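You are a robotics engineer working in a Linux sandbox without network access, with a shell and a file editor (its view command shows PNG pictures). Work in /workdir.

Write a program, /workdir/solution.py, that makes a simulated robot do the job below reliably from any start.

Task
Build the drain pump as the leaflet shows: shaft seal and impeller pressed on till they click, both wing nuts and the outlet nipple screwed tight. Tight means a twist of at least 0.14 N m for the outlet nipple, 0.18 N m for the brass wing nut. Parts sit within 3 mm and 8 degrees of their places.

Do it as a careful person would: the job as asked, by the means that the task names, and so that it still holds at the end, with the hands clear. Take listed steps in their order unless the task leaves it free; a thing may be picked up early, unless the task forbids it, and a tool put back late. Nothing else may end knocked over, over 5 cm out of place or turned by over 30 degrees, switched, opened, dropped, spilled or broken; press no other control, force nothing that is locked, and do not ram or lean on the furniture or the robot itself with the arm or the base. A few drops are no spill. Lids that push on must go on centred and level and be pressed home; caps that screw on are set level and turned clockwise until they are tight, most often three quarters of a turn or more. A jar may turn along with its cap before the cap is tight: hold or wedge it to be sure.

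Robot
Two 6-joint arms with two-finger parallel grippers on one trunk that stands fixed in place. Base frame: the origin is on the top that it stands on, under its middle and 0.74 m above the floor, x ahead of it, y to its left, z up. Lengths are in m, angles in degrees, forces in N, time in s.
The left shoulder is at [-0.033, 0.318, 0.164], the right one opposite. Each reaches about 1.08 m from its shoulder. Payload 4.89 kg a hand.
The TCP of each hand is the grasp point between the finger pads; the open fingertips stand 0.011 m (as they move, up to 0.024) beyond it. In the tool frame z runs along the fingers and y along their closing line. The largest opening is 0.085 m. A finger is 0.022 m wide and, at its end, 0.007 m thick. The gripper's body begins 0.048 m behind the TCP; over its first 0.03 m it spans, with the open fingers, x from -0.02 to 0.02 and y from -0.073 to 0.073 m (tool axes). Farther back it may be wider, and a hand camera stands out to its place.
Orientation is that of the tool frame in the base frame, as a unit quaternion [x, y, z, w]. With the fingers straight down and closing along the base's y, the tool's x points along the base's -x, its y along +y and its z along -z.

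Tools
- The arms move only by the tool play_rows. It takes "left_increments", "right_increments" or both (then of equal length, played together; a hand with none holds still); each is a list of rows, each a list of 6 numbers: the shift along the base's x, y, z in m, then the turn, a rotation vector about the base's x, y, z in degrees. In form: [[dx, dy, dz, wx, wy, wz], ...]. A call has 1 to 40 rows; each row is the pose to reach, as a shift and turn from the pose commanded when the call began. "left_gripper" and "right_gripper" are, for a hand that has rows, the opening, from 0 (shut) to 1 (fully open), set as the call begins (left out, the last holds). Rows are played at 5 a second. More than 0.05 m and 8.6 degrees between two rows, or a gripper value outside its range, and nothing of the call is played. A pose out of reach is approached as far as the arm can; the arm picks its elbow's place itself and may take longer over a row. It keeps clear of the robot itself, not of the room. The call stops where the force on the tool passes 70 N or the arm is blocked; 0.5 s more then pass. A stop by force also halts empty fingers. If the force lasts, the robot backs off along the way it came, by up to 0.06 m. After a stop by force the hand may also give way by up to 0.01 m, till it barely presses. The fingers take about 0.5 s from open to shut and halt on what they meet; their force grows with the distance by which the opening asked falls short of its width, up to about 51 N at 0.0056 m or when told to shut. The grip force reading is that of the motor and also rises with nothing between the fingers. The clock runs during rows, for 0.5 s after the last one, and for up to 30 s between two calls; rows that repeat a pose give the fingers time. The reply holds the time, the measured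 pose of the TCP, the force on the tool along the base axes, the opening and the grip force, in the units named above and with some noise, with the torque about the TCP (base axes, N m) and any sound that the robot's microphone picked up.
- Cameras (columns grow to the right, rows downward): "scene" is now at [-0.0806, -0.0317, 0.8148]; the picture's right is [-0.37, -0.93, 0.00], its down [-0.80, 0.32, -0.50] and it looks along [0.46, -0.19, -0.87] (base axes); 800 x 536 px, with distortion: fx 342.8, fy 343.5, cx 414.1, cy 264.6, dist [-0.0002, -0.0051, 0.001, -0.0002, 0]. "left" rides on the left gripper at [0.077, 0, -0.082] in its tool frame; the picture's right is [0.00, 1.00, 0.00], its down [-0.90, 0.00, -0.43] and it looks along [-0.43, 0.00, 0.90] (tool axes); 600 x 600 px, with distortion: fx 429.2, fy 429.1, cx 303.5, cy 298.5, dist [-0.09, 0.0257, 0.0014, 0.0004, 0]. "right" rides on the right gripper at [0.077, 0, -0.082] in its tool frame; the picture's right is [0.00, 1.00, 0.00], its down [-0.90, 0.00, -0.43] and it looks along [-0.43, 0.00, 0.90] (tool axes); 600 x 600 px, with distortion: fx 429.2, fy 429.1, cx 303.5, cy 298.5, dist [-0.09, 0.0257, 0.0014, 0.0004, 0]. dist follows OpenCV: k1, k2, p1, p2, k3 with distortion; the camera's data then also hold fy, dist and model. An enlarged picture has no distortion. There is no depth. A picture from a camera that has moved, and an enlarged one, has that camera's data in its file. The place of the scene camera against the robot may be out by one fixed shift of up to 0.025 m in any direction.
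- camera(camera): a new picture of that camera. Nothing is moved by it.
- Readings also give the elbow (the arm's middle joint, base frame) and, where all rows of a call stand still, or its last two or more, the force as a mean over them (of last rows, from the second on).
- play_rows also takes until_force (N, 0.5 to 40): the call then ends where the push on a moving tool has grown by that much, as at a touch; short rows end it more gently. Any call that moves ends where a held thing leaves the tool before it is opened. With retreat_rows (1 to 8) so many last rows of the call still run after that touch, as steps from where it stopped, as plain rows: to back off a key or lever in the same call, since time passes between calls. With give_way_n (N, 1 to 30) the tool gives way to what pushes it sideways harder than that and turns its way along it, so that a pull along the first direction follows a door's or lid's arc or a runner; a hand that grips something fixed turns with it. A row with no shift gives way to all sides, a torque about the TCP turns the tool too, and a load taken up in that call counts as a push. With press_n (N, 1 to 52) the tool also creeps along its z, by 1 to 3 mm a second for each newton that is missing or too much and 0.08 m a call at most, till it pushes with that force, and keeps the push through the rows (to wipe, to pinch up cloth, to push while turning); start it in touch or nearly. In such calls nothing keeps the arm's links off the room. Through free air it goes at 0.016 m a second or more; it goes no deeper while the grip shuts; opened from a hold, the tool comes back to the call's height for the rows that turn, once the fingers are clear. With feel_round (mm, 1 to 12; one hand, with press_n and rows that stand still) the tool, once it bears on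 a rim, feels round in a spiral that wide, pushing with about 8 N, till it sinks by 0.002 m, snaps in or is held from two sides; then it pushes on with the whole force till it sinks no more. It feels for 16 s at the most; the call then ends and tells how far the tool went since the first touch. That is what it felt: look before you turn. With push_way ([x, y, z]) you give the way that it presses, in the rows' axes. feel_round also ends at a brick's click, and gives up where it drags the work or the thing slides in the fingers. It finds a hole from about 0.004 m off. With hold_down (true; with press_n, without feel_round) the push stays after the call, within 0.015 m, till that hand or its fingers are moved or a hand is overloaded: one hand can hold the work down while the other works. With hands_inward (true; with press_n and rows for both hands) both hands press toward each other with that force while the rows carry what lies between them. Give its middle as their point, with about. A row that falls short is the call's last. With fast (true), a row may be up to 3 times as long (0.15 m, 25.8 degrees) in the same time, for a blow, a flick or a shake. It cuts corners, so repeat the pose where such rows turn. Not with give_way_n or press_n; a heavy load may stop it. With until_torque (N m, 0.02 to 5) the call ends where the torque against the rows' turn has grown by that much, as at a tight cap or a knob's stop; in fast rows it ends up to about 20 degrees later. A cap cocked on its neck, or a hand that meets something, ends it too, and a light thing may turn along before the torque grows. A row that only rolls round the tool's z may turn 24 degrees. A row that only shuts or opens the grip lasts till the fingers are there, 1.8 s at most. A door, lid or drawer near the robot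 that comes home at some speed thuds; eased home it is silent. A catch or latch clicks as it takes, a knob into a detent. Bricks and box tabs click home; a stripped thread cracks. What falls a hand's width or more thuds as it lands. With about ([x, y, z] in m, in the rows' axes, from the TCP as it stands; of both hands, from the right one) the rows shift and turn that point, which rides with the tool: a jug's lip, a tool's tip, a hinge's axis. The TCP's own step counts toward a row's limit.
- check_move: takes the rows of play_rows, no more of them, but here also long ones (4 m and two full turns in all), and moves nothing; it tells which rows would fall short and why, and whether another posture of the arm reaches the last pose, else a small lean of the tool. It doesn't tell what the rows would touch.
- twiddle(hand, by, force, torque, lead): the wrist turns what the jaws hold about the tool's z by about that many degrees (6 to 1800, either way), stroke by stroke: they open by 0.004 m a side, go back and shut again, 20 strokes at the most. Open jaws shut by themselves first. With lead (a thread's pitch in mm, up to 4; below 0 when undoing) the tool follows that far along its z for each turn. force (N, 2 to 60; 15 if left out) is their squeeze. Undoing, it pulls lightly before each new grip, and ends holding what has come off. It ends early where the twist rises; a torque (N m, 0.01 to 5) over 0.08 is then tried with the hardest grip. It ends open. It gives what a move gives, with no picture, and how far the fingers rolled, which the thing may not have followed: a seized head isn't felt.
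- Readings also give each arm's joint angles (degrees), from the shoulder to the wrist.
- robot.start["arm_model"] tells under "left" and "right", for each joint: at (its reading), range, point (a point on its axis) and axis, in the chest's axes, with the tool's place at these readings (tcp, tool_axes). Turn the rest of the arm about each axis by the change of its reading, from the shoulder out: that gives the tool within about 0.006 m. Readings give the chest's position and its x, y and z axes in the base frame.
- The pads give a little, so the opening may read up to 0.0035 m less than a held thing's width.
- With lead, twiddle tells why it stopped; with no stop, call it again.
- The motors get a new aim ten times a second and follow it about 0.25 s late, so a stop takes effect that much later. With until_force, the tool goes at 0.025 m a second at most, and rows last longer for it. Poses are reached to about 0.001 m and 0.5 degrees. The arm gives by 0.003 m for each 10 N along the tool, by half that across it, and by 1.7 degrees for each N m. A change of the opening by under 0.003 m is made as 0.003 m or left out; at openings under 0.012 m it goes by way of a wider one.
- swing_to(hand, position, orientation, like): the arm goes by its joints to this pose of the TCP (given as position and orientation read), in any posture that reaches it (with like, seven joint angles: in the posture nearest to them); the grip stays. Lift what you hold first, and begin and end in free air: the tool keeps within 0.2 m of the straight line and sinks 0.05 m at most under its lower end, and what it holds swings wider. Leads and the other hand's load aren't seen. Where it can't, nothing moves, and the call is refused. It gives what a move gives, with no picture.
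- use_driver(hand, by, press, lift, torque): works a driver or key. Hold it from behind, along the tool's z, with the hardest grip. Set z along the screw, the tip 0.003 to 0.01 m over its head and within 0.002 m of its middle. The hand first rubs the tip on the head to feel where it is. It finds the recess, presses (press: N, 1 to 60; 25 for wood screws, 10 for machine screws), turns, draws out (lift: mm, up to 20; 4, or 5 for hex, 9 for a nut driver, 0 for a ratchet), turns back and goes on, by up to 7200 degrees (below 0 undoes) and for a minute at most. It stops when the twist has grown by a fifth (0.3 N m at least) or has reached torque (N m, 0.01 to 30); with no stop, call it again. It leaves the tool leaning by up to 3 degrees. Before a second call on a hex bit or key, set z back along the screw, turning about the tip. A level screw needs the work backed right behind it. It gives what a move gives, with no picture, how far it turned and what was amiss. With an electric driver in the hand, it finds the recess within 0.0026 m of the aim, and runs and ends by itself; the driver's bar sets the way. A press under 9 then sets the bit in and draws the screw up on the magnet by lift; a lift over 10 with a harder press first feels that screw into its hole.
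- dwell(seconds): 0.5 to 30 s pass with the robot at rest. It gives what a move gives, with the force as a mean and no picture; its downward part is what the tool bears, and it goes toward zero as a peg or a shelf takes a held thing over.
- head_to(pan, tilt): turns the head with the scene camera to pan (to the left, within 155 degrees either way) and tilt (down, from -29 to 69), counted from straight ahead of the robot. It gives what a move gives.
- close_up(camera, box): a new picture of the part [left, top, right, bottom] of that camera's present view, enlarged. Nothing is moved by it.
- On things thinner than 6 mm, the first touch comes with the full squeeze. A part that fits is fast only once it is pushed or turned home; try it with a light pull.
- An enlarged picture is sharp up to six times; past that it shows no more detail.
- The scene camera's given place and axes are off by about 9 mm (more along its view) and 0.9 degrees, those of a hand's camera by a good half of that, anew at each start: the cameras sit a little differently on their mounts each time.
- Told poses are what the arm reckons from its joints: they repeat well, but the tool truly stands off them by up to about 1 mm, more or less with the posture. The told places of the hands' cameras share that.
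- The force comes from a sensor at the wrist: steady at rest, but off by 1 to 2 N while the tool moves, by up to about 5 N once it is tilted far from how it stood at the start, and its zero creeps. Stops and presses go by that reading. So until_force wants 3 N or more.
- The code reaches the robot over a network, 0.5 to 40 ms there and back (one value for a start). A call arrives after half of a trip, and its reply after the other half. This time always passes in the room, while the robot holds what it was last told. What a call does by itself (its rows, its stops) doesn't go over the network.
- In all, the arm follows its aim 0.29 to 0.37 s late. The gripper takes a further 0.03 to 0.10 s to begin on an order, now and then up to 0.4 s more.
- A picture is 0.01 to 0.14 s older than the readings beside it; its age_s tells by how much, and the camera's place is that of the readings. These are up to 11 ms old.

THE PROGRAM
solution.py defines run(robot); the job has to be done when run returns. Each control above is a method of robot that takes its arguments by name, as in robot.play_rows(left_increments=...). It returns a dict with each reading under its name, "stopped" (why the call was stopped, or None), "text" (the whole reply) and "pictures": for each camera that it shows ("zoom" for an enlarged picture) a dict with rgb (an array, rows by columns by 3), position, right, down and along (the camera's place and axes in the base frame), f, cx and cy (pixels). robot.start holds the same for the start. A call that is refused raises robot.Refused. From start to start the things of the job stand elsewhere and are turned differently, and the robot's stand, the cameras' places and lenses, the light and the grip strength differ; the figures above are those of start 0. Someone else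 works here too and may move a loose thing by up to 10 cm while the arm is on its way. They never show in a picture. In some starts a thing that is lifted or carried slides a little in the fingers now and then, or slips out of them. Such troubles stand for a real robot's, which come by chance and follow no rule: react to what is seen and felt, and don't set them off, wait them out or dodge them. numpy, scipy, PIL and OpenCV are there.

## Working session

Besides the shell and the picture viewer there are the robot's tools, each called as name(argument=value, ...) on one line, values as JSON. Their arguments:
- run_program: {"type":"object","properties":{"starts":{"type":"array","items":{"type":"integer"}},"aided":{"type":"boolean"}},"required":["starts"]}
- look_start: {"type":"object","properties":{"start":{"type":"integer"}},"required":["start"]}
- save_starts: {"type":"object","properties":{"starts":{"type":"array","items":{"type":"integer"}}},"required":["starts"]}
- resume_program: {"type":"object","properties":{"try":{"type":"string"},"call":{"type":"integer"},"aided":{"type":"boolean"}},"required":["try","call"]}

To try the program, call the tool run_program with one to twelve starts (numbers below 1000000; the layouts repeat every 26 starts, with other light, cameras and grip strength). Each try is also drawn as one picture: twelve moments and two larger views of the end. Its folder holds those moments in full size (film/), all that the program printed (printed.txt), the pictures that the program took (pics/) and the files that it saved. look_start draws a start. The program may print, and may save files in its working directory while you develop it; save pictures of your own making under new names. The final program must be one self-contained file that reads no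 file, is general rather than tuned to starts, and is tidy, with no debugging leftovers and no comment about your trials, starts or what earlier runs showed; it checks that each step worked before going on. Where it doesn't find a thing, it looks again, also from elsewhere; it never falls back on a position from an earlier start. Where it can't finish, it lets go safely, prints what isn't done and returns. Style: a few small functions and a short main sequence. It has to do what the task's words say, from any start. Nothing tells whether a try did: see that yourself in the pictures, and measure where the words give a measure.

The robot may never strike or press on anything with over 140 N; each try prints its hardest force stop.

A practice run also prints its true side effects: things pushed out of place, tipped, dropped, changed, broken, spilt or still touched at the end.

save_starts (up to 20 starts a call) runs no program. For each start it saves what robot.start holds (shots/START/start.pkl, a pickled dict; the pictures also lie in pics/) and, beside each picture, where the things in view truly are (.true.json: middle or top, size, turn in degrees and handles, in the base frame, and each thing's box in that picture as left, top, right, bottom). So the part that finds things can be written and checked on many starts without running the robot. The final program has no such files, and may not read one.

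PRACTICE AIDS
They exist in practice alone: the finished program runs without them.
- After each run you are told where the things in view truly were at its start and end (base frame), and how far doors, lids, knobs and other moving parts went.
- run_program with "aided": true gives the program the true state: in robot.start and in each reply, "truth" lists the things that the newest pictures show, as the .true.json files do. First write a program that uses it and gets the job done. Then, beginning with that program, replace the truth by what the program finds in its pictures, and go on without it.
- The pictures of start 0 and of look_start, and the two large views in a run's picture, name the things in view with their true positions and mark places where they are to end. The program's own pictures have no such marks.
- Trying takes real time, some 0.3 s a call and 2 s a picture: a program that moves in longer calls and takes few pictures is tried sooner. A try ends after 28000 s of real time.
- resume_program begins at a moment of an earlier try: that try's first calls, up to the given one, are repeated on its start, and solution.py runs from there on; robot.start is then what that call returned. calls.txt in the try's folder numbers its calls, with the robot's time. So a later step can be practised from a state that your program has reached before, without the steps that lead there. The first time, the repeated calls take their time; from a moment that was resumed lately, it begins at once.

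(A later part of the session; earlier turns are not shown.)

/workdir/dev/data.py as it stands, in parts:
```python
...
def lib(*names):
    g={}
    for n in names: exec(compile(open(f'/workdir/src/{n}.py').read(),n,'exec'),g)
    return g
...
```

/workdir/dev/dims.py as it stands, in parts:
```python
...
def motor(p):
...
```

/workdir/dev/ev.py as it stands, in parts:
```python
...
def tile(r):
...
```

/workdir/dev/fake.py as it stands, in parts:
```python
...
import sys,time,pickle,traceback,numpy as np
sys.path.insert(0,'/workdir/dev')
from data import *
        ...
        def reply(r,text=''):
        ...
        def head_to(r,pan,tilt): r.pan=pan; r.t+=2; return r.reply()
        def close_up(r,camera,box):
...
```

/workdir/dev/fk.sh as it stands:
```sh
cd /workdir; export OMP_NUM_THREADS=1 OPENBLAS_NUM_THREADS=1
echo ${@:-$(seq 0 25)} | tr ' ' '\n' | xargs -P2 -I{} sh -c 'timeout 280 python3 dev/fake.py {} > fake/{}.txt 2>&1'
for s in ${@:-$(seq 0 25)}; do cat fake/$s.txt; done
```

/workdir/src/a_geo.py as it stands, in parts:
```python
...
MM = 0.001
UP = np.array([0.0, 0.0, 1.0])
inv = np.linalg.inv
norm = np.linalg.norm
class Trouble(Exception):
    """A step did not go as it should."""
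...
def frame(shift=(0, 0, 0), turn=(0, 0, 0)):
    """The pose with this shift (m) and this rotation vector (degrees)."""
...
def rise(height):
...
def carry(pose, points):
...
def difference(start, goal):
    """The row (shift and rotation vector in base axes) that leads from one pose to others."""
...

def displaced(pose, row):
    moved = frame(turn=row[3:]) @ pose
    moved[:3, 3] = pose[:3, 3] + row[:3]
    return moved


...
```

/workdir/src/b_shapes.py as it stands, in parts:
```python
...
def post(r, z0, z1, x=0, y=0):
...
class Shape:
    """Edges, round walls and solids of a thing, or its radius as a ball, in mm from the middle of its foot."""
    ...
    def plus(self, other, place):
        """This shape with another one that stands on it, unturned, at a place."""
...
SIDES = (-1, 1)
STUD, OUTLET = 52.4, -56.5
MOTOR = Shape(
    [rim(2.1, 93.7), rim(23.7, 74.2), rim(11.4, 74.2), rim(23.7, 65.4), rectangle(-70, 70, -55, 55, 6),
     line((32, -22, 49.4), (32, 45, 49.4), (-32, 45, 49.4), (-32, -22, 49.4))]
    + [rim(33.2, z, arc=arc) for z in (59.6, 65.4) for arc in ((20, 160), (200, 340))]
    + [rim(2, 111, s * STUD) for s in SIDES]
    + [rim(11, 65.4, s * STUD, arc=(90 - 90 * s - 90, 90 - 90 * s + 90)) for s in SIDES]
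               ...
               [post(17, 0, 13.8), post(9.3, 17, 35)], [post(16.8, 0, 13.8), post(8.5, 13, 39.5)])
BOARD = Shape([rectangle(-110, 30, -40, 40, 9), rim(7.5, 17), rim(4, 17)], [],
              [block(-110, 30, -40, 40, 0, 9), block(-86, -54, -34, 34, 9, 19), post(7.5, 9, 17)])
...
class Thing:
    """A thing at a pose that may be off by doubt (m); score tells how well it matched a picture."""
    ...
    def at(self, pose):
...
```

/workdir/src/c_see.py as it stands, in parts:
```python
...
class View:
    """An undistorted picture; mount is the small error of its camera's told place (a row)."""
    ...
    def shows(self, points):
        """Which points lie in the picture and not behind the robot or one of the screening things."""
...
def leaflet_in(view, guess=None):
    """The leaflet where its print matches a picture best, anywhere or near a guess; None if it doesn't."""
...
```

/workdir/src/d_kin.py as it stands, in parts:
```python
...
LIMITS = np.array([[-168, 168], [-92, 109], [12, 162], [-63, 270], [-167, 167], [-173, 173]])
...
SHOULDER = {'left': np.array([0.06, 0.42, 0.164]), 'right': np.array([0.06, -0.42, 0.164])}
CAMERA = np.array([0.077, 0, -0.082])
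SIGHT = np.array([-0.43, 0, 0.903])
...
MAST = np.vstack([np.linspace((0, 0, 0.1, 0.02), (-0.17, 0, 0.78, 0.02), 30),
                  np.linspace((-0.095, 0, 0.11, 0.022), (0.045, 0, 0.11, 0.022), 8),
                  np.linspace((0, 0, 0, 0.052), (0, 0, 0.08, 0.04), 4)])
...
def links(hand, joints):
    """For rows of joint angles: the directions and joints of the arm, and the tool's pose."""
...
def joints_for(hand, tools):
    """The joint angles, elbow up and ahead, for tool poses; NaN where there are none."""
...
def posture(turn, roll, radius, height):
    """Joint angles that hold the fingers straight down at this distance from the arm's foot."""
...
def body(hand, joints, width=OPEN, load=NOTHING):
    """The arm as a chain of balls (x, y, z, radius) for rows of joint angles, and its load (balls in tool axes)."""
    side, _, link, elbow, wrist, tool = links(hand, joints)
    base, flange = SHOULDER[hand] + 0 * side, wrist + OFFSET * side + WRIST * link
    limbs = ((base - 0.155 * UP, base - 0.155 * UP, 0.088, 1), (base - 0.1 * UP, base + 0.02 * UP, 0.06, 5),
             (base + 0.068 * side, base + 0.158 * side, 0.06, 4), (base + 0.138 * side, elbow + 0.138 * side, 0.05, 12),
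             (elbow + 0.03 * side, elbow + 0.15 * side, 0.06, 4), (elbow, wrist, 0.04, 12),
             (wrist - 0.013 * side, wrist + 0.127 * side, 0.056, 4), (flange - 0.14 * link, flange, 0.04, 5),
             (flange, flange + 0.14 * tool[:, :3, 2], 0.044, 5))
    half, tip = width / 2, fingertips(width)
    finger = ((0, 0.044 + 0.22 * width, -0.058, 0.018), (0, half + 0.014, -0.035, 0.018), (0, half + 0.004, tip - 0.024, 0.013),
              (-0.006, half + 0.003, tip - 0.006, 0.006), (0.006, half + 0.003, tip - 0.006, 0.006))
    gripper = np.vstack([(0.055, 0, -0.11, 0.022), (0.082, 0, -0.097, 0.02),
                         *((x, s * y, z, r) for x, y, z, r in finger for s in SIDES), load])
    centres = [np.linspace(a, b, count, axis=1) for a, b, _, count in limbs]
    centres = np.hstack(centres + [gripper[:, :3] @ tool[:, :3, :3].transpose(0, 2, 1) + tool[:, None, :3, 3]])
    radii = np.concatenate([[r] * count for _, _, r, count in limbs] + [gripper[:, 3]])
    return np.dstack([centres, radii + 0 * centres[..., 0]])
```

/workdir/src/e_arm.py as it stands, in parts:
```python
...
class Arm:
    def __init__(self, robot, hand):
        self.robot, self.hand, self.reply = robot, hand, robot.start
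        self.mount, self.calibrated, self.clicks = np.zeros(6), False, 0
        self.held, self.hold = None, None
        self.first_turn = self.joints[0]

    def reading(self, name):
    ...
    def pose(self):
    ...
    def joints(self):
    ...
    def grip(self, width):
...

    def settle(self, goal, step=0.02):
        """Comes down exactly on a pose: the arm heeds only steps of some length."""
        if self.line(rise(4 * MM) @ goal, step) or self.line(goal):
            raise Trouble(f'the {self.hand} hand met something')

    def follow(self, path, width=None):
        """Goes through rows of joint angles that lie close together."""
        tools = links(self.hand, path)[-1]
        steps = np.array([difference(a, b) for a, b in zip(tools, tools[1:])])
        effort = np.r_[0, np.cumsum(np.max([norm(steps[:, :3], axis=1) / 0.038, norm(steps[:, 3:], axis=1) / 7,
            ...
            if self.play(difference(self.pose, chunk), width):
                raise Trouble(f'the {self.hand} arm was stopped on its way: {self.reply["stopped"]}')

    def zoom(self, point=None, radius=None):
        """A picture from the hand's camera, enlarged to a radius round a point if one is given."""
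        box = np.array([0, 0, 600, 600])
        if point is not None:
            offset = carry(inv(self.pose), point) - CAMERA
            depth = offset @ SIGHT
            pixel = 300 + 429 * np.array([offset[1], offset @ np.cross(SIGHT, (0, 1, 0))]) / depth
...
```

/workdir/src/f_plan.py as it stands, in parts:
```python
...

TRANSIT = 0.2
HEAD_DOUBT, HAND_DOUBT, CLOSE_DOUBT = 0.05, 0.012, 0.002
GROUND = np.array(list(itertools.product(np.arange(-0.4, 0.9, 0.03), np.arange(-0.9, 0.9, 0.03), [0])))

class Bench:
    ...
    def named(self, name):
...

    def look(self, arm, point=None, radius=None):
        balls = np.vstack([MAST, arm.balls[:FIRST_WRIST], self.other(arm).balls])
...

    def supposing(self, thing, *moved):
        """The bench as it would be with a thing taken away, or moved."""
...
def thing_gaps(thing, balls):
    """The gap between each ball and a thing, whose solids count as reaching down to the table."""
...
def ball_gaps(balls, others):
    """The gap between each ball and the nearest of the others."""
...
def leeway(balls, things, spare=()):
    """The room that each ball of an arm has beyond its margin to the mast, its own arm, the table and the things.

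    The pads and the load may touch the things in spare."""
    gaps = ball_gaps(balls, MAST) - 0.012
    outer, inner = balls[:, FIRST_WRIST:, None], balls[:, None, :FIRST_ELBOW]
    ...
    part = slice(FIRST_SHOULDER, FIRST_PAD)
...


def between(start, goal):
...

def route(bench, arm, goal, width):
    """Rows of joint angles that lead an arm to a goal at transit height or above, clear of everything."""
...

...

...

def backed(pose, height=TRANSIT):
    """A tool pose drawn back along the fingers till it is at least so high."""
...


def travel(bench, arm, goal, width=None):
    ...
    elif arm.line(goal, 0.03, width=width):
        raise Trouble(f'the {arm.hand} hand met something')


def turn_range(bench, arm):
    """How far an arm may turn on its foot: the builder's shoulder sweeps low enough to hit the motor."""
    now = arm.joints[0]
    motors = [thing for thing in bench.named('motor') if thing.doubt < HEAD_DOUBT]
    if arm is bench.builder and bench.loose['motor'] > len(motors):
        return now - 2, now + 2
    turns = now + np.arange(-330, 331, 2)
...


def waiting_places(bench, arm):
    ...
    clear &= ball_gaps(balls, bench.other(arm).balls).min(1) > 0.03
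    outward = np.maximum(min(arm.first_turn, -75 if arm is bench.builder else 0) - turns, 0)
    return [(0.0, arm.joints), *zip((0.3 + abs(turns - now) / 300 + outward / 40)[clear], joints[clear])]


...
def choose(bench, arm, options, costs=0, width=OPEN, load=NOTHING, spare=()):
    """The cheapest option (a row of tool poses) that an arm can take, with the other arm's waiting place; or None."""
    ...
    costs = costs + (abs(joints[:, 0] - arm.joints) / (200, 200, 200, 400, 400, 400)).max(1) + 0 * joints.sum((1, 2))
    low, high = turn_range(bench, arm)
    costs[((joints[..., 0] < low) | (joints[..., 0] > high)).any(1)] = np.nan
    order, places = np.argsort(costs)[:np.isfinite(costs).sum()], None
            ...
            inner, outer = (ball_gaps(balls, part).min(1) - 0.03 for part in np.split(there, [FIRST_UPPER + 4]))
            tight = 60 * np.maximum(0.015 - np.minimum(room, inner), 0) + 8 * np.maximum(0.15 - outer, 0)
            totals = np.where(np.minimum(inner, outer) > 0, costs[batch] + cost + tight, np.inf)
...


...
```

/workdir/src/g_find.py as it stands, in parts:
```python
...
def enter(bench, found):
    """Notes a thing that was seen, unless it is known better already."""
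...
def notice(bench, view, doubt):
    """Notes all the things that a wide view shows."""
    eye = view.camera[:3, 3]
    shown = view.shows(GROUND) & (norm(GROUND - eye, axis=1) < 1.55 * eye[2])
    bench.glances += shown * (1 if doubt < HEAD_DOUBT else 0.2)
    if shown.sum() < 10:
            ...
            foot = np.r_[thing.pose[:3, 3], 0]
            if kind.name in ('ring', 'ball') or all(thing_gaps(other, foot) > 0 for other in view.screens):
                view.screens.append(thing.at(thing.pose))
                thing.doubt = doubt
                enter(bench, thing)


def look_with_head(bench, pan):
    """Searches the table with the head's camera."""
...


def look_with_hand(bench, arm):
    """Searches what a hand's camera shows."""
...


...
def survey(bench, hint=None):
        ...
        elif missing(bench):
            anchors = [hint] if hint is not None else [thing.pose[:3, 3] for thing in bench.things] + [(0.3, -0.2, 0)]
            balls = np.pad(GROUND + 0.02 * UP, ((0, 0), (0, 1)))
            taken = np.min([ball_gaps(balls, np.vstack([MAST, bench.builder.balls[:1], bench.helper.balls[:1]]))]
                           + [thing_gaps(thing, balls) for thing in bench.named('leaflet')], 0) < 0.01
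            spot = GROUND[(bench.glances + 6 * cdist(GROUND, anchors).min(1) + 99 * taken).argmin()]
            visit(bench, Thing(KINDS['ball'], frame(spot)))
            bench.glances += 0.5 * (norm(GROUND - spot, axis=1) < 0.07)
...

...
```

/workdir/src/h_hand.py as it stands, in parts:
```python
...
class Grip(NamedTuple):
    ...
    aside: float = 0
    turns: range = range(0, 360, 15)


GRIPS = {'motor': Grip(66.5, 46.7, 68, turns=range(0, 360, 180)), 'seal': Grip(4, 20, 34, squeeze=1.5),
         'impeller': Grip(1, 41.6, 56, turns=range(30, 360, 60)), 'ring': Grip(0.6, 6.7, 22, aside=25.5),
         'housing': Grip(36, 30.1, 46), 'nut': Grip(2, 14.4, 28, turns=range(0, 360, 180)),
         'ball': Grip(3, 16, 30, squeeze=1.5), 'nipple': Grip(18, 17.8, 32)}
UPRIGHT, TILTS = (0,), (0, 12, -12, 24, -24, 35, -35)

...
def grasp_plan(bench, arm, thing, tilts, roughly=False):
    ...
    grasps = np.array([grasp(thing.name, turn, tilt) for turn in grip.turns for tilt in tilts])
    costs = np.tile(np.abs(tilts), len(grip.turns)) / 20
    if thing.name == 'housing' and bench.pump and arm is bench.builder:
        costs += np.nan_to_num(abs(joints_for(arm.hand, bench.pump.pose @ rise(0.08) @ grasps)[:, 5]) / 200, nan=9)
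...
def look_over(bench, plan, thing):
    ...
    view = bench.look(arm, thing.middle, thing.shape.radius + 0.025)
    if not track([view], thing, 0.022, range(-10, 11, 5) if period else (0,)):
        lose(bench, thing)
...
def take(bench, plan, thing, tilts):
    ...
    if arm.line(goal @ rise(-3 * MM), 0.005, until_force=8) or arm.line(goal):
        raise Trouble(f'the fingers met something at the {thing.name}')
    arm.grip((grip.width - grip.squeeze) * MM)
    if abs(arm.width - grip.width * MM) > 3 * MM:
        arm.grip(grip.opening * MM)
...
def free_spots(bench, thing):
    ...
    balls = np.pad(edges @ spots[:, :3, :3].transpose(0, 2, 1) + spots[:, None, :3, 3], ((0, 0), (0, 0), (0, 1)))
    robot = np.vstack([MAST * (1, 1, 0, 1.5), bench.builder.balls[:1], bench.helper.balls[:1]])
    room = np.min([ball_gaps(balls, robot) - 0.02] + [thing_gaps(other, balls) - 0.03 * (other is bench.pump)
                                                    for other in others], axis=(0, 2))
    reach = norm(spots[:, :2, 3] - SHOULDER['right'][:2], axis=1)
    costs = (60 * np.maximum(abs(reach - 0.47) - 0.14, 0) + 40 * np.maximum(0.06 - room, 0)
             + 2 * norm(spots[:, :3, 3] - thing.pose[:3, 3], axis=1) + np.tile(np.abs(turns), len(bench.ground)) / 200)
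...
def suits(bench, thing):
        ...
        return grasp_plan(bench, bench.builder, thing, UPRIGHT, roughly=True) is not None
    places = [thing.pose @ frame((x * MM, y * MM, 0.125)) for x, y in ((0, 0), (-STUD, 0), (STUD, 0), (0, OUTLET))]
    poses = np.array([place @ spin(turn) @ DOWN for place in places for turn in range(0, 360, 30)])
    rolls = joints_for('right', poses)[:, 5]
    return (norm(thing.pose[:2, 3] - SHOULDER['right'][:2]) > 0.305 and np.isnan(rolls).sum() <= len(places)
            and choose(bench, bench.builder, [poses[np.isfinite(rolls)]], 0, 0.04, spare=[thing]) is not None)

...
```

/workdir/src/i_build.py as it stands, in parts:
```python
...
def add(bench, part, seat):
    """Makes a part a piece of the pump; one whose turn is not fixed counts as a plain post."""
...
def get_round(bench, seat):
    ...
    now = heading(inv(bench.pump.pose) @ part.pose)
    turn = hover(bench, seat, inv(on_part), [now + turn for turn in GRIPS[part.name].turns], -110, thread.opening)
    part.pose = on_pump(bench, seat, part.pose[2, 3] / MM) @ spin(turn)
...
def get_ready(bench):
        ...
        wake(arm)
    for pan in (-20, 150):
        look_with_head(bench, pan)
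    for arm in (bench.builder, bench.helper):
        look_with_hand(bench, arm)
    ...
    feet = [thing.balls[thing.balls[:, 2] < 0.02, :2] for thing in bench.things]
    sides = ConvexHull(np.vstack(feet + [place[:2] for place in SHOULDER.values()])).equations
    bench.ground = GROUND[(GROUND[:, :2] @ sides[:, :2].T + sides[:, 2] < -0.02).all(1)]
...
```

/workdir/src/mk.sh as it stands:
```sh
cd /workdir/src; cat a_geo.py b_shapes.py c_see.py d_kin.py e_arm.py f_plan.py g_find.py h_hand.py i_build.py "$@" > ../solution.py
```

View /workdir/v/a.png

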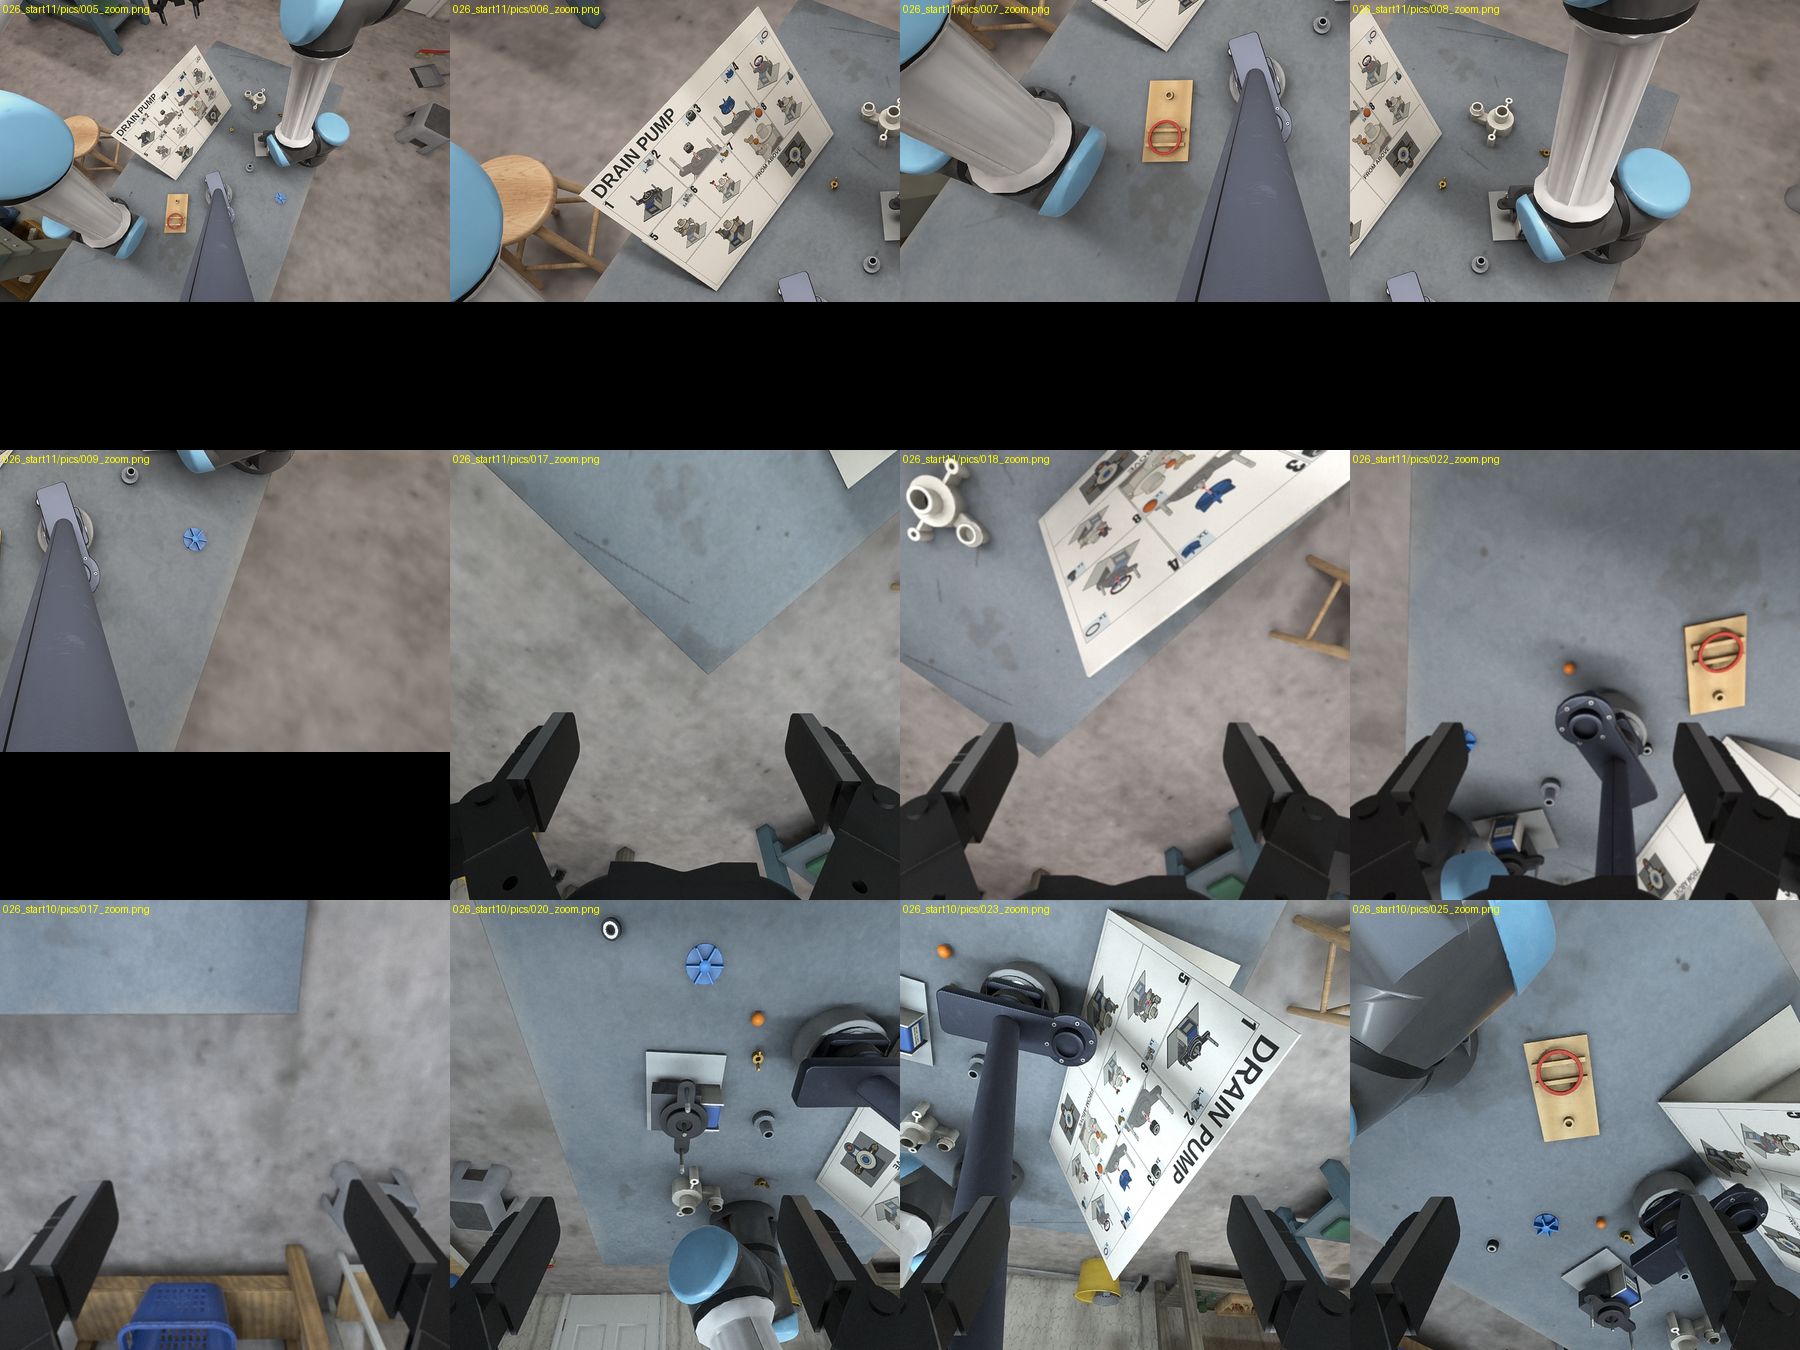

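```bash
cd /workdir
python3 - <<'E'
def sub(p,*pairs):
    p='/workdir/src/'+p; s=open(p).read()
    for a,b in pairs:
        assert a in s,(p,a); s=s.replace(a,b)
    open(p,'w').write(s)
open('/workdir/dev/ed.py','w').write('''def sub(p,*pairs):
    p='/workdir/src/'+p; s=open(p).read()
    for a,b in pairs:
        assert s.count(a)==1,(p,s.count(a),a); s=s.replace(a,b)
    open(p,'w').write(s)
def cut(p,a,b,new):
    p='/workdir/src/'+p; s=open(p).read(); i=s.index(a); j=s.index(b,i) if b else len(s)
    open(p,'w').write(s[:i]+new+s[j:])
''')
import sys; sys.path.insert(0,'/workdir/dev')
from ed import *
sub('d_kin.py',("base - 0.155 * UP, 0.088, 1)","base - 0.155 * UP, 0.064, 1)"))
sub('e_arm.py',("        self.first_turn = self.joints[0]\n","        self.first_turn, self.missed = self.joints[0], []\n"),
('''                raise Trouble(f'the {self.hand} arm was stopped on its way: {self.reply["stopped"]}')
''','''                raise Trouble(f'the {self.hand} arm was stopped on its way: {self.reply["stopped"]}')

    def expect(self, goal):
        """Checks that the tool got to a pose, and notes it if not."""
        if not alike(self.pose, goal, 0.004, 3):
            self.missed.append(goal)
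            raise Trouble(f'the {self.hand} hand did not get where it should')
'''))
cut('e_arm.py','    def settle(','    def follow','')
sub('a_geo.py',("def displaced(",'''def alike(pose, others, distance, degrees):
    step = difference(pose, others)
    return (norm(step[..., :3], axis=-1) < distance) & (norm(step[..., 3:], axis=-1) < degrees)


def displaced('''))
sub('f_plan.py',("ball_gaps(balls, MAST) - 0.012","ball_gaps(balls, MAST) - 0.008"),
('''    if arm is bench.builder and bench.loose['motor'] > len(motors):
''','''    if arm is bench.helper:
        return min(arm.first_turn, -30), 130
    if bench.loose['motor'] > len(motors):
'''),
('''the builder's shoulder sweeps low enough to hit the motor."""''','''the helper stays over the table, and the builder's shoulder,
    which sweeps low, keeps off the motor, and stands still till that is located."""'''),
("    outward = np.maximum(min(arm.first_turn, -75 if arm is bench.builder else 0) - turns, 0)\n","    outward = np.maximum(min(arm.first_turn, -75) - turns, 0)\n"),
("    low, high = turn_range(bench, arm)\n    costs[","    costs += 5 * sum(alike(pose, options[:, -1], 0.1, 20) for pose in arm.missed)\n    low, high = turn_range(bench, arm)\n    costs["),
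("tight = 60 * np.maximum(0.015 - np.minimum(room, inner), 0) + 8 * np.maximum(0.15 - outer, 0)","tight = np.interp(np.minimum(room, inner), (0, 0.015, 0.06), (1.2, 0.3, 0)) + 8 * np.maximum(0.15 - outer, 0)"),
('''        raise Trouble(f'the {arm.hand} hand met something')
''','''        raise Trouble(f'the {arm.hand} hand met something')
    arm.expect(goal)
'''),
('''    def look(self''','''    def in_front(self, points):
        """Which points lie on the stretch of table that the leaflet faces, where the work is laid out."""
        across, ahead = carry(inv(self.named('leaflet')[0].pose), points).T[:2]
        return (abs(across - 0.05) < 0.58) & (abs(ahead + 0.24) < 0.36) & ((abs(across) > 0.2) | (ahead < -0.05))

    def look(self'''))
cut('f_plan.py','def route(','def backed(','''def shortest(nodes, free):
    """The shortest way from the first row of joint angles to the second, over others, along free legs; or None."""
    costs, checked = cdist(*[nodes * (1, 1, 1, 0.5, 0.5, 0.5)] * 2, 'chebyshev') + 5, set()
    for _ in range(150):
        lengths, before = dijkstra(costs, indices=1, return_predecessors=True)
        if np.isinf(lengths[0]):
            break
        legs = [(0, before[0])]
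        while legs[-1][1] != 1:
            legs.append((legs[-1][1], before[legs[-1][1]]))
        for i, j in sorted(set(legs) - checked):
            if not free(between(nodes[i], nodes[j])).all():
                costs[i, j] = costs[j, i] = np.inf
                break
            checked.add((i, j))
        else:
            return np.vstack([between(nodes[i], nodes[j]) for i, j in legs])
    return None


def route(bench, arm, goal, width):
    """Rows of joint angles that lead an arm to a goal at transit height or above, clear of everything."""
    start, other = arm.joints, bench.other(arm).balls

    def room(joints):
        balls = body(arm.hand, joints, width, arm.load)
        gaps = np.minimum(leeway(balls, bench.things), ball_gaps(balls, other) - 0.03)
        return np.c_[gaps, links(arm.hand, joints)[-1][:, 2, 3] - TRANSIT + 0.01]

    least, ends = np.minimum(room([start, goal]).min(0), 0) - MM, links(arm.hand, [start, goal])[-1]
    raised = joints_for(arm.hand, [rise(up) @ end for end in ends for up in (0.07, 0.15, 0.23)])
    upright_ones = [posture(turn, roll, radius, height) for turn in (start[0], goal[0]) for roll in (start[5], goal[5])
                    for radius, height in ((0.27, 0.3), (0.3, 0.42), (0.38, 0.25), (0.45, 0.42), (0.55, 0.3), (0.65, 0.42))]
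    for count in (0, 12, 30):
        scattered = np.repeat([start, goal], count, 0) + CHANCE.normal(0, (12, 15, 15, 20, 15, 25), (2 * count, 6))
        nodes = np.vstack([start, goal, raised, upright_ones, np.clip(scattered, *LIMITS.T)])
        path = shortest(nodes[(room(nodes) > least).all(1)], lambda joints: room(joints) > least)
        if path is not None:
            return path
    arm.missed.append(ends[1])
    raise Trouble(f'the {arm.hand} arm has no free way')


''')
sub('f_plan.py',("TRANSIT = 0.2\n","TRANSIT = 0.2\nCHANCE = np.random.default_rng(0)\n"))
sub('g_find.py',('''    shown = view.shows(GROUND) & (norm(GROUND - eye, axis=1) < 1.55 * eye[2])
''','''    shown = view.shows(GROUND) & (norm(GROUND - eye, axis=1) < 1.45 * eye[2]) & bench.in_front(GROUND)
'''),
('''            if kind.name in ('ring', 'ball') or all(thing_gaps(other, foot) > 0 for other in view.screens):
                view.screens.append(thing.at(thing.pose))
                thing.doubt = doubt
''','''            free = kind.name in ('ring', 'ball') or all(thing_gaps(other, foot) > 0 for other in view.screens)
            if free and bench.in_front(foot[:3]):
                view.screens.append(thing.at(thing.pose))
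                thing.doubt = doubt if norm(foot[:3] - eye) < 1.4 * eye[2] else HEAD_DOUBT
'''),
('''            anchors = [hint] if hint is not None else [thing.pose[:3, 3] for thing in bench.things] + [(0.3, -0.2, 0)]
            balls = np.pad(GROUND + 0.02 * UP, ((0, 0), (0, 1)))
            taken = np.min([ball_gaps(balls, np.vstack([MAST, bench.builder.balls[:1], bench.helper.balls[:1]]))]
                           + [thing_gaps(thing, balls) for thing in bench.named('leaflet')], 0) < 0.01
            spot = GROUND[(bench.glances + 6 * cdist(GROUND, anchors).min(1) + 99 * taken).argmin()]
''','''            middle = carry(bench.named('leaflet')[0].pose, np.array([0, -0.3, 0])) if hint is None else hint
            open_ground = bench.in_front(GROUND) & (cdist(GROUND[:, :2], FEET).min(1) > 0.09)
            spot = GROUND[np.where(open_ground, bench.glances + 2 * norm(GROUND - middle, axis=1), np.inf).argmin()]
'''))
cut('g_find.py','def look_with_head','def look_with_hand','''def head_view(bench, box):
    balls = np.vstack([MAST, bench.builder.balls, bench.helper.balls])
    return View(bench.robot.close_up(camera='scene', box=box)['pictures']['zoom'], np.zeros(6), balls)


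def look_with_head(bench):
    """Turns the head till it sees the leaflet, and searches the table in front of that."""
    for tilt, pan in itertools.product((69, 55), (-20, 150, 60, -110)):
        bench.robot.head_to(pan=pan, tilt=tilt)
        leaflet = leaflet_in(head_view(bench, [0, 0, 800, 536]))
        if leaflet:
            break
    else:
        raise Trouble('found no leaflet')
    leaflet.doubt = HEAD_DOUBT
    enter(bench, leaflet)
    for x, y in itertools.product((110, 360), (70, 276)):
        view = head_view(bench, [x, y, x + 330, y + 260])
        view.screens = [Thing(leaflet.kind, leaflet.pose)]
        notice(bench, view, HEAD_DOUBT)


''')
sub('d_kin.py',("CAMERA = np","FEET = np.array([(0, 0), SHOULDER['left'][:2], SHOULDER['right'][:2]])\nCAMERA = np"))
sub('i_build.py',('''    for pan in (-20, 150):
        look_with_head(bench, pan)
''','''    look_with_head(bench)
'''),("np.vstack(feet + [place[:2] for place in SHOULDER.values()])","np.vstack([FEET, *feet])"),
("[now + turn for turn in GRIPS[part.name].turns]","now + np.arange(0, 360, part.kind.period or 15)"))
sub('h_hand.py',("UPRIGHT, TILTS = (0,), (0, 12, -12, 24, -24, 35, -35)","UPRIGHT, TILTS = (0,), (0, 12, -12, 24, -24, 35, -35, 45, -45)"),
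("turns=range(0, 360, 180)),\n         'ball'","turns=(0, 180, 15, -15, 165, 195)),\n         'ball'"),
("turns=range(0, 360, 180)","turns=(0, 180)"),("turns=range(30, 360, 60)","turns=tuple(range(30, 360, 60))"),
("    turns: range = range(0, 360, 15)","    turns: tuple = tuple(range(0, 360, 15))"),
("    costs = np.tile(np.abs(tilts), len(grip.turns)) / 20\n","    costs = np.array([abs(tilt) / 20 + (thing.name == 'nut' and turn % 180 > 0) for turn in grip.turns for tilt in tilts])\n"),
("range(-10, 11, 5) if period else (0,)","range(0, period or 1, 5)"),
('''    robot = np.vstack([MAST * (1, 1, 0, 1.5), bench.builder.balls[:1], bench.helper.balls[:1]])
    room = np.min([ball_gaps(balls, robot) - 0.02] + [thing_gaps(other, balls) - 0.03 * (other is bench.pump)
                                                    for other in others], axis=(0, 2))
''','''    room = np.min([ball_gaps(balls, np.c_[FEET, (0, 0, 0), (0.12, 0.11, 0.11)])]
                  + [thing_gaps(other, balls) - 0.03 * (other is bench.pump) for other in others], axis=(0, 2))
'''),
("abs(reach - 0.47) - 0.14","abs(reach - 0.46) - 0.17"),
('''    places = [thing.pose @ frame((x * MM, y * MM, 0.125))''','''    pump = thing.at(thing.pose)
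    pump.shape = FINISHED
    places = [thing.pose @ frame((x * MM, y * MM, 0.15))'''),
("> 0.305 and","> 0.255 and"),
("choose(bench, bench.builder, [poses[np.isfinite(rolls)]], 0, 0.04, spare=[thing]) is not None)","choose(bench.supposing(thing, pump), bench.builder, [poses[np.isfinite(rolls)]], 0, 0.04, spare=[pump]) is not None)"),
('''        raise Trouble(f'the fingers met something at the {thing.name}')
    arm.grip(''','''        raise Trouble(f'the fingers met something at the {thing.name}')
    arm.expect(goal)
    arm.grip('''))
sub('b_shapes.py',("BOARD = Shape(","FINISHED = Shape(solids=[post(15.1, 0, 129), post(9.3, 0, 143, y=OUTLET)]\n                 + [post(15.5, 0, 121, s * STUD) for s in SIDES]).plus(MOTOR, (0, 0, 0))\nBOARD = Shape("))
E
sh dev/fk.sh 2>&1 | cut -c1-900
```

```text
L0 t=583 pics=98 cpu=8 motor [0.347, -0.405] r=0.29 turns {'left': [30, 105], 'right': [-74, 69]} {}
    get_ready t=24; cal on motor 4 views, vis 1.0; stand_motor t=41; take seal by right tilt 12; put seal [0.14 0.15] by right; take impeller by right tilt 35; put impeller [0.14 0.15] by right
L1 t=562 pics=99 cpu=8 motor [0.337, -0.413] r=0.28 turns {'left': [0, 28], 'right': [-74, 59]} {}
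    get_ready t=23; cal on motor 4 views, vis 1.0; stand_motor t=39; take impeller by right tilt 24; put impeller [ 0.23 -0.18] by right; take nipple by right tilt 12; put nipple [ 0.26 -0.21] by right
L2 t=651 pics=108 cpu=11 motor [0.311, -0.342] r=0.26 turns {'left': [0, 45], 'right': [-98, 100]} {}
    get_ready t=28; cal on motor 4 views, vis 1.0; stand_motor t=47; take seal by right tilt 24; put seal [ 0.14 -0.12] by right; take impeller by right tilt 12; put impeller [ 0.23 -0.18] by right; take nut by right tilt 12; put nut [ 0.38 -0.54] by right; take ball by right tilt 35; put ball [ 0.17 -0.15] by right; take nipple by right tilt 35; put nipple [ 0.38 -0.54] by right
L3 t=631 pics=101 cpu=11 motor [0.257, -0.524] r=0.22 turns {'left': [15, 120], 'right': [-95, 75]} {}
    get_ready t=23; cal on motor 3 views, vis 1.0; UNSEEN nut 0.12; take motor by right tilt 0; put motor [0.14 0.21] by right; stand_motor t=75; take seal by right tilt 12; put seal [ 0.44 -0.39] by right; take impeller by right tilt 12; put impeller [ 0.32 -0.24] by right
L4 t=30 pics=35 cpu=46 motor [0.216, 0.003] r=0.45 turns {'left': [-39, -39], 'right': [40, 40]} {}
    TROUBLE get_ready: the left arm has no free way; TROUBLE get_ready: the left arm has no free way; TROUBLE get_ready: the left arm has no free way; TROUBLE get_ready: the left arm has no free way; TROUBLE get_ready: the left arm has no free way; Gave up: the left arm has no free way. Not done: find the parts; stand the motor ready; put the seal on; press
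L5 t=627 pics=104 cpu=12 motor [0.297, -0.376] r=0.24 turns {'left': [38, 105], 'right': [-51, 62]} {}
    get_ready t=25; cal on motor 4 views, vis 1.0; take motor by right tilt 0; put motor [0.23 0.12] by right; stand_motor t=66; take seal by right tilt 12; put seal [ 0.23 -0.06] by right; take impeller by right tilt 24; put impeller [ 0.29 -0.24] by right; take ring by right tilt 12; put ring [ 0.17 -0.15] by right
L6 t=533 pics=94 cpu=8 motor [0.298, -0.252] r=0.29 turns {'left': [0, 42], 'right': [-34, 75]} {}
    get_ready t=15; cal on motor 4 views, vis 1.0; stand_motor t=34; UNSEEN ball 0.12; take impeller by right tilt 12; put impeller [0.2  0.09] by right; UNSEEN ball 0.00
L7 t=509 pics=90 cpu=6 motor [0.347, -0.416] r=0.29 turns {'left': [0, 37], 'right': [-53, 58]} {}
    get_ready t=11; cal on motor 4 views, vis 1.0; stand_motor t=31; UNSEEN nut 0.00
L8 t=1006 pics=184 cpu=25 motor [0.173, -0.295] r=0.17 turns {'left': [15, 130], 'right': [-59, 156]} {}
    TROUBLE get_ready: found no housing; TROUBLE get_ready: found no housing; get_ready t=401; cal on motor 4 views, vis 1.0; take motor by left tilt 0; put motor [0.17 0.18] by left; cal on motor 4 views, vis 1.0; stand_motor t=474; take seal by right tilt 35; put seal [ 0.35 -0.39] by right; UNSEEN nipple 0.18
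L9 t=558 pics=96 cpu=8 motor [0.327, -0.36] r=0.27 turns {'left': [0, 40], 'right': [-27, 60]} {}
    get_ready t=10; cal on motor 4 views, vis 1.0; stand_motor t=33; UNSEEN board 0.14; take impeller by right tilt 12; put impeller [ 0.26 -0.18] by right; take ball by right tilt 12; put ball [0.2  0.06] by right
L10 t=31 pics=35 cpu=38 motor [0.197, 0.079] r=0.52 turns {'left': [-37, -37], 'right': [35, 35]} {}
    TROUBLE get_ready: the left arm has no free way; TROUBLE get_ready: the left arm has no free way; TROUBLE get_ready: the left arm has no free way; TROUBLE get_ready: the left arm has no free way; TROUBLE get_ready: the left arm has no free way; Gave up: the left arm has no free way. Not done: find the parts; stand the motor ready; put the seal on; press
L11 t=450 pics=89 cpu=10 motor [0.141, -0.276] r=0.17 turns {'left': [37, 130], 'right': [-4, 120]} {}
    get_ready t=39; cal on motor 4 views, vis 1.0; take motor by left tilt 0; put motor [ 0.17 -0.09] by left; cal on motor 4 views, vis 1.0; stand_motor t=107; take seal by right tilt 24; put seal [0.08 0.21] by right; take impeller by right tilt 12; put impeller [-0.07 -0.15] by right; UNSEEN ball 0.00; take ring by right tilt 12; put ring [0.02 0.21] by right; UNSEEN nut 0.00; TROUBLE start_thread('nut',): the nut was not under the hand; UNSEEN nut 0.00; TROUBLE start_thread('nut',): the nut was not under the hand; UNSEEN nut 0.00; TROUBLE start_thread('nut',): the nut was not under the hand; UNSEEN nut 0.00; TROUBLE start_thread('nut',): the nut was not under the hand; UNSEEN nut 0.00; TROUBLE start_thread('nut',): the nut was not under the hand; Gave up: the nut was not under the hand. Not done: start the second wing nut; run the second wing nut down; ti
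L12 t=597 pics=102 cpu=9 motor [0.245, -0.417] r=0.19 turns {'left': [15, 90], 'right': [-49, 105]} {}
    get_ready t=25; cal on motor 4 views, vis 1.0; take motor by left tilt 0; put motor [ 0.32 -0.3 ] by left; cal on motor 4 views, vis 1.0; stand_motor t=94; take ball by right tilt 12; put ball [ 0.2 -0. ] by right
L13 t=635 pics=107 cpu=10 motor [0.225, -0.172] r=0.30 turns {'left': [42, 130], 'right': [-74, 105]} {}
    get_ready t=24; cal on motor 4 views, vis 1.0; stand_motor t=39; cal on motor 4 views, vis 1.0; take nut by left tilt 0; put nut [ 0.35 -0.3 ] by left; UNSEEN nipple 0.00; take ball by left tilt 0; put ball [ 0.35 -0.3 ] by left; take nipple by right tilt 24; put nipple [ 0.35 -0.39] by right
L14 t=587 pics=98 cpu=8 motor [0.379, -0.487] r=0.33 turns {'left': [30, 37], 'right': [-75, 73]} {}
    get_ready t=27; cal on motor 4 views, vis 1.0; stand_motor t=49; take impeller by right tilt 12; put impeller [ 0.29 -0.21] by right; take ball by right tilt 24; put ball [ 0.17 -0.15] by right
L15 t=591 pics=99 cpu=9 motor [0.296, -0.278] r=0.28 turns {'left': [28, 90], 'right': [-47, 59]} {}
    get_ready t=31; cal on motor 4 views, vis 1.0; stand_motor t=45; take seal by right tilt 35; put seal [ 0.2  -0.15] by right; UNSEEN nut 0.00; take nipple by right tilt 24; put nipple [ 0.35 -0.45] by right
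L16 t=590 pics=101 cpu=9 motor [0.379, -0.539] r=0.34 turns {'left': [0, 34], 'right': [-93, 79]} {}
    get_ready t=21; cal on motor 4 views, vis 1.0; stand_motor t=39; take seal by right tilt 12; put seal [ 0.35 -0.24] by right; take impeller by right tilt 35; put impeller [0.2  0.03] by right; UNSEEN board 0.16; take nut by right tilt 12; put nut [ 0.35 -0.27] by right
L17 t=610 pics=100 cpu=10 motor [0.256, -0.409] r=0.20 turns {'left': [35, 130], 'right': [-53, 105]} {}
    get_ready t=12; cal on motor 4 views, vis 1.0; take motor by left tilt 0; put motor [0.17 0.18] by left; cal on motor 4 views, vis 1.0; stand_motor t=80; take impeller by right tilt 24; put impeller [ 0.2  -0.15] by right
L18 t=636 pics=101 cpu=13 motor [0.227, -0.313] r=0.20 turns {'left': [-15, 105], 'right': [-35, 120]} {}
    get_ready t=17; cal on motor 4 views, vis 1.0; take motor by left tilt 0; put motor [0.23 0.12] by left; cal on motor 4 views, vis 1.0; stand_motor t=96; take impeller by right tilt 12; put impeller [ 0.29 -0.24] by right
L19 t=665 pics=107 cpu=12 motor [0.213, -0.339] r=0.17 turns {'left': [38, 105], 'right': [-42, 120]} {}
    get_ready t=24; cal on motor 4 views, vis 1.0; cal on motor 4 views, vis 1.0; take motor by left tilt 0; put motor [0.23 0.12] by left; stand_motor t=90; take impeller by right tilt 24; put impeller [ 0.26 -0.21] by right; take nut by right tilt 12; put nut [ 0.35 -0.39] by right; take ball by right tilt 24; put ball [ 0.35 -0.45] by right
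L20 t=569 pics=98 cpu=9 motor [0.322, -0.326] r=0.28 turns {'left': [41, 105], 'right': [-74, 61]} {}
    get_ready t=25; cal on motor 4 views, vis 1.0; stand_motor t=42; take impeller by right tilt 12; put impeller [0.23 0.09] by right; take nut by right tilt 24; put nut [ 0.35 -0.54] by right
L21 t=642 pics=106 cpu=10 motor [0.246, -0.392] r=0.19 turns {'left': [-15, 68], 'right': [-65, 157]} {}
    get_ready t=30; cal on motor 4 views, vis 1.0; take motor by left tilt 0; put motor [0.26 0.12] by left; cal on motor 4 views, vis 1.0; stand_motor t=101; take seal by right tilt 12; put seal [ 0.29 -0.21] by right; take impeller by right tilt 24; put impeller [ 0.29 -0.24] by right
L22 t=574 pics=97 cpu=7 motor [0.319, -0.353] r=0.27 turns {'left': [39, 105], 'right': [-53, 56]} {}
    get_ready t=19; cal on motor 4 views, vis 1.0; stand_motor t=41; take seal by right tilt 12; put seal [ 0.23 -0.  ] by right; take impeller by right tilt 24; put impeller [0.2  0.03] by right
L23 t=566 pics=98 cpu=7 motor [0.354, -0.29] r=0.32 turns {'left': [0, 38], 'right': [-74, 56]} {'left-leaflet': (0.002, '', 1)}
    get_ready t=19; cal on motor 4 views, vis 1.0; stand_motor t=39; take seal by right tilt 12; put seal [ 0.53 -0.36] by right; UNSEEN housing 0.07; take impeller by right tilt 35; put impeller [0.2  0.03] by right; UNSEEN nipple 0.06
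L24 t=548 pics=96 cpu=7 motor [0.341, -0.311] r=0.30 turns {'left': [15, 42], 'right': [-57, 67]} {}
    get_ready t=12; cal on motor 4 views, vis 1.0; stand_motor t=31; take seal by right tilt 24; put seal [ 0.35 -0.51] by right; UNSEEN ball 0.00; take nut by right tilt 12; put nut [ 0.35 -0.48] by right
L25 t=637 pics=108 cpu=9 motor [0.218, -0.371] r=0.17 turns {'left': [29, 105], 'right': [-44, 119]} {}
    get_ready t=18; cal on motor 4 views, vis 1.0; take motor by left tilt 12; put motor [ 0.35 -0.33] by left; cal on motor 4 views, vis 1.0; stand_motor t=84; take seal by right tilt 12; put seal [ 0.47 -0.48] by right; take impeller by right tilt 35; put impeller [0.2  0.06] by right; take ball by right tilt 12; put ball [0.2  0.03] by right
```

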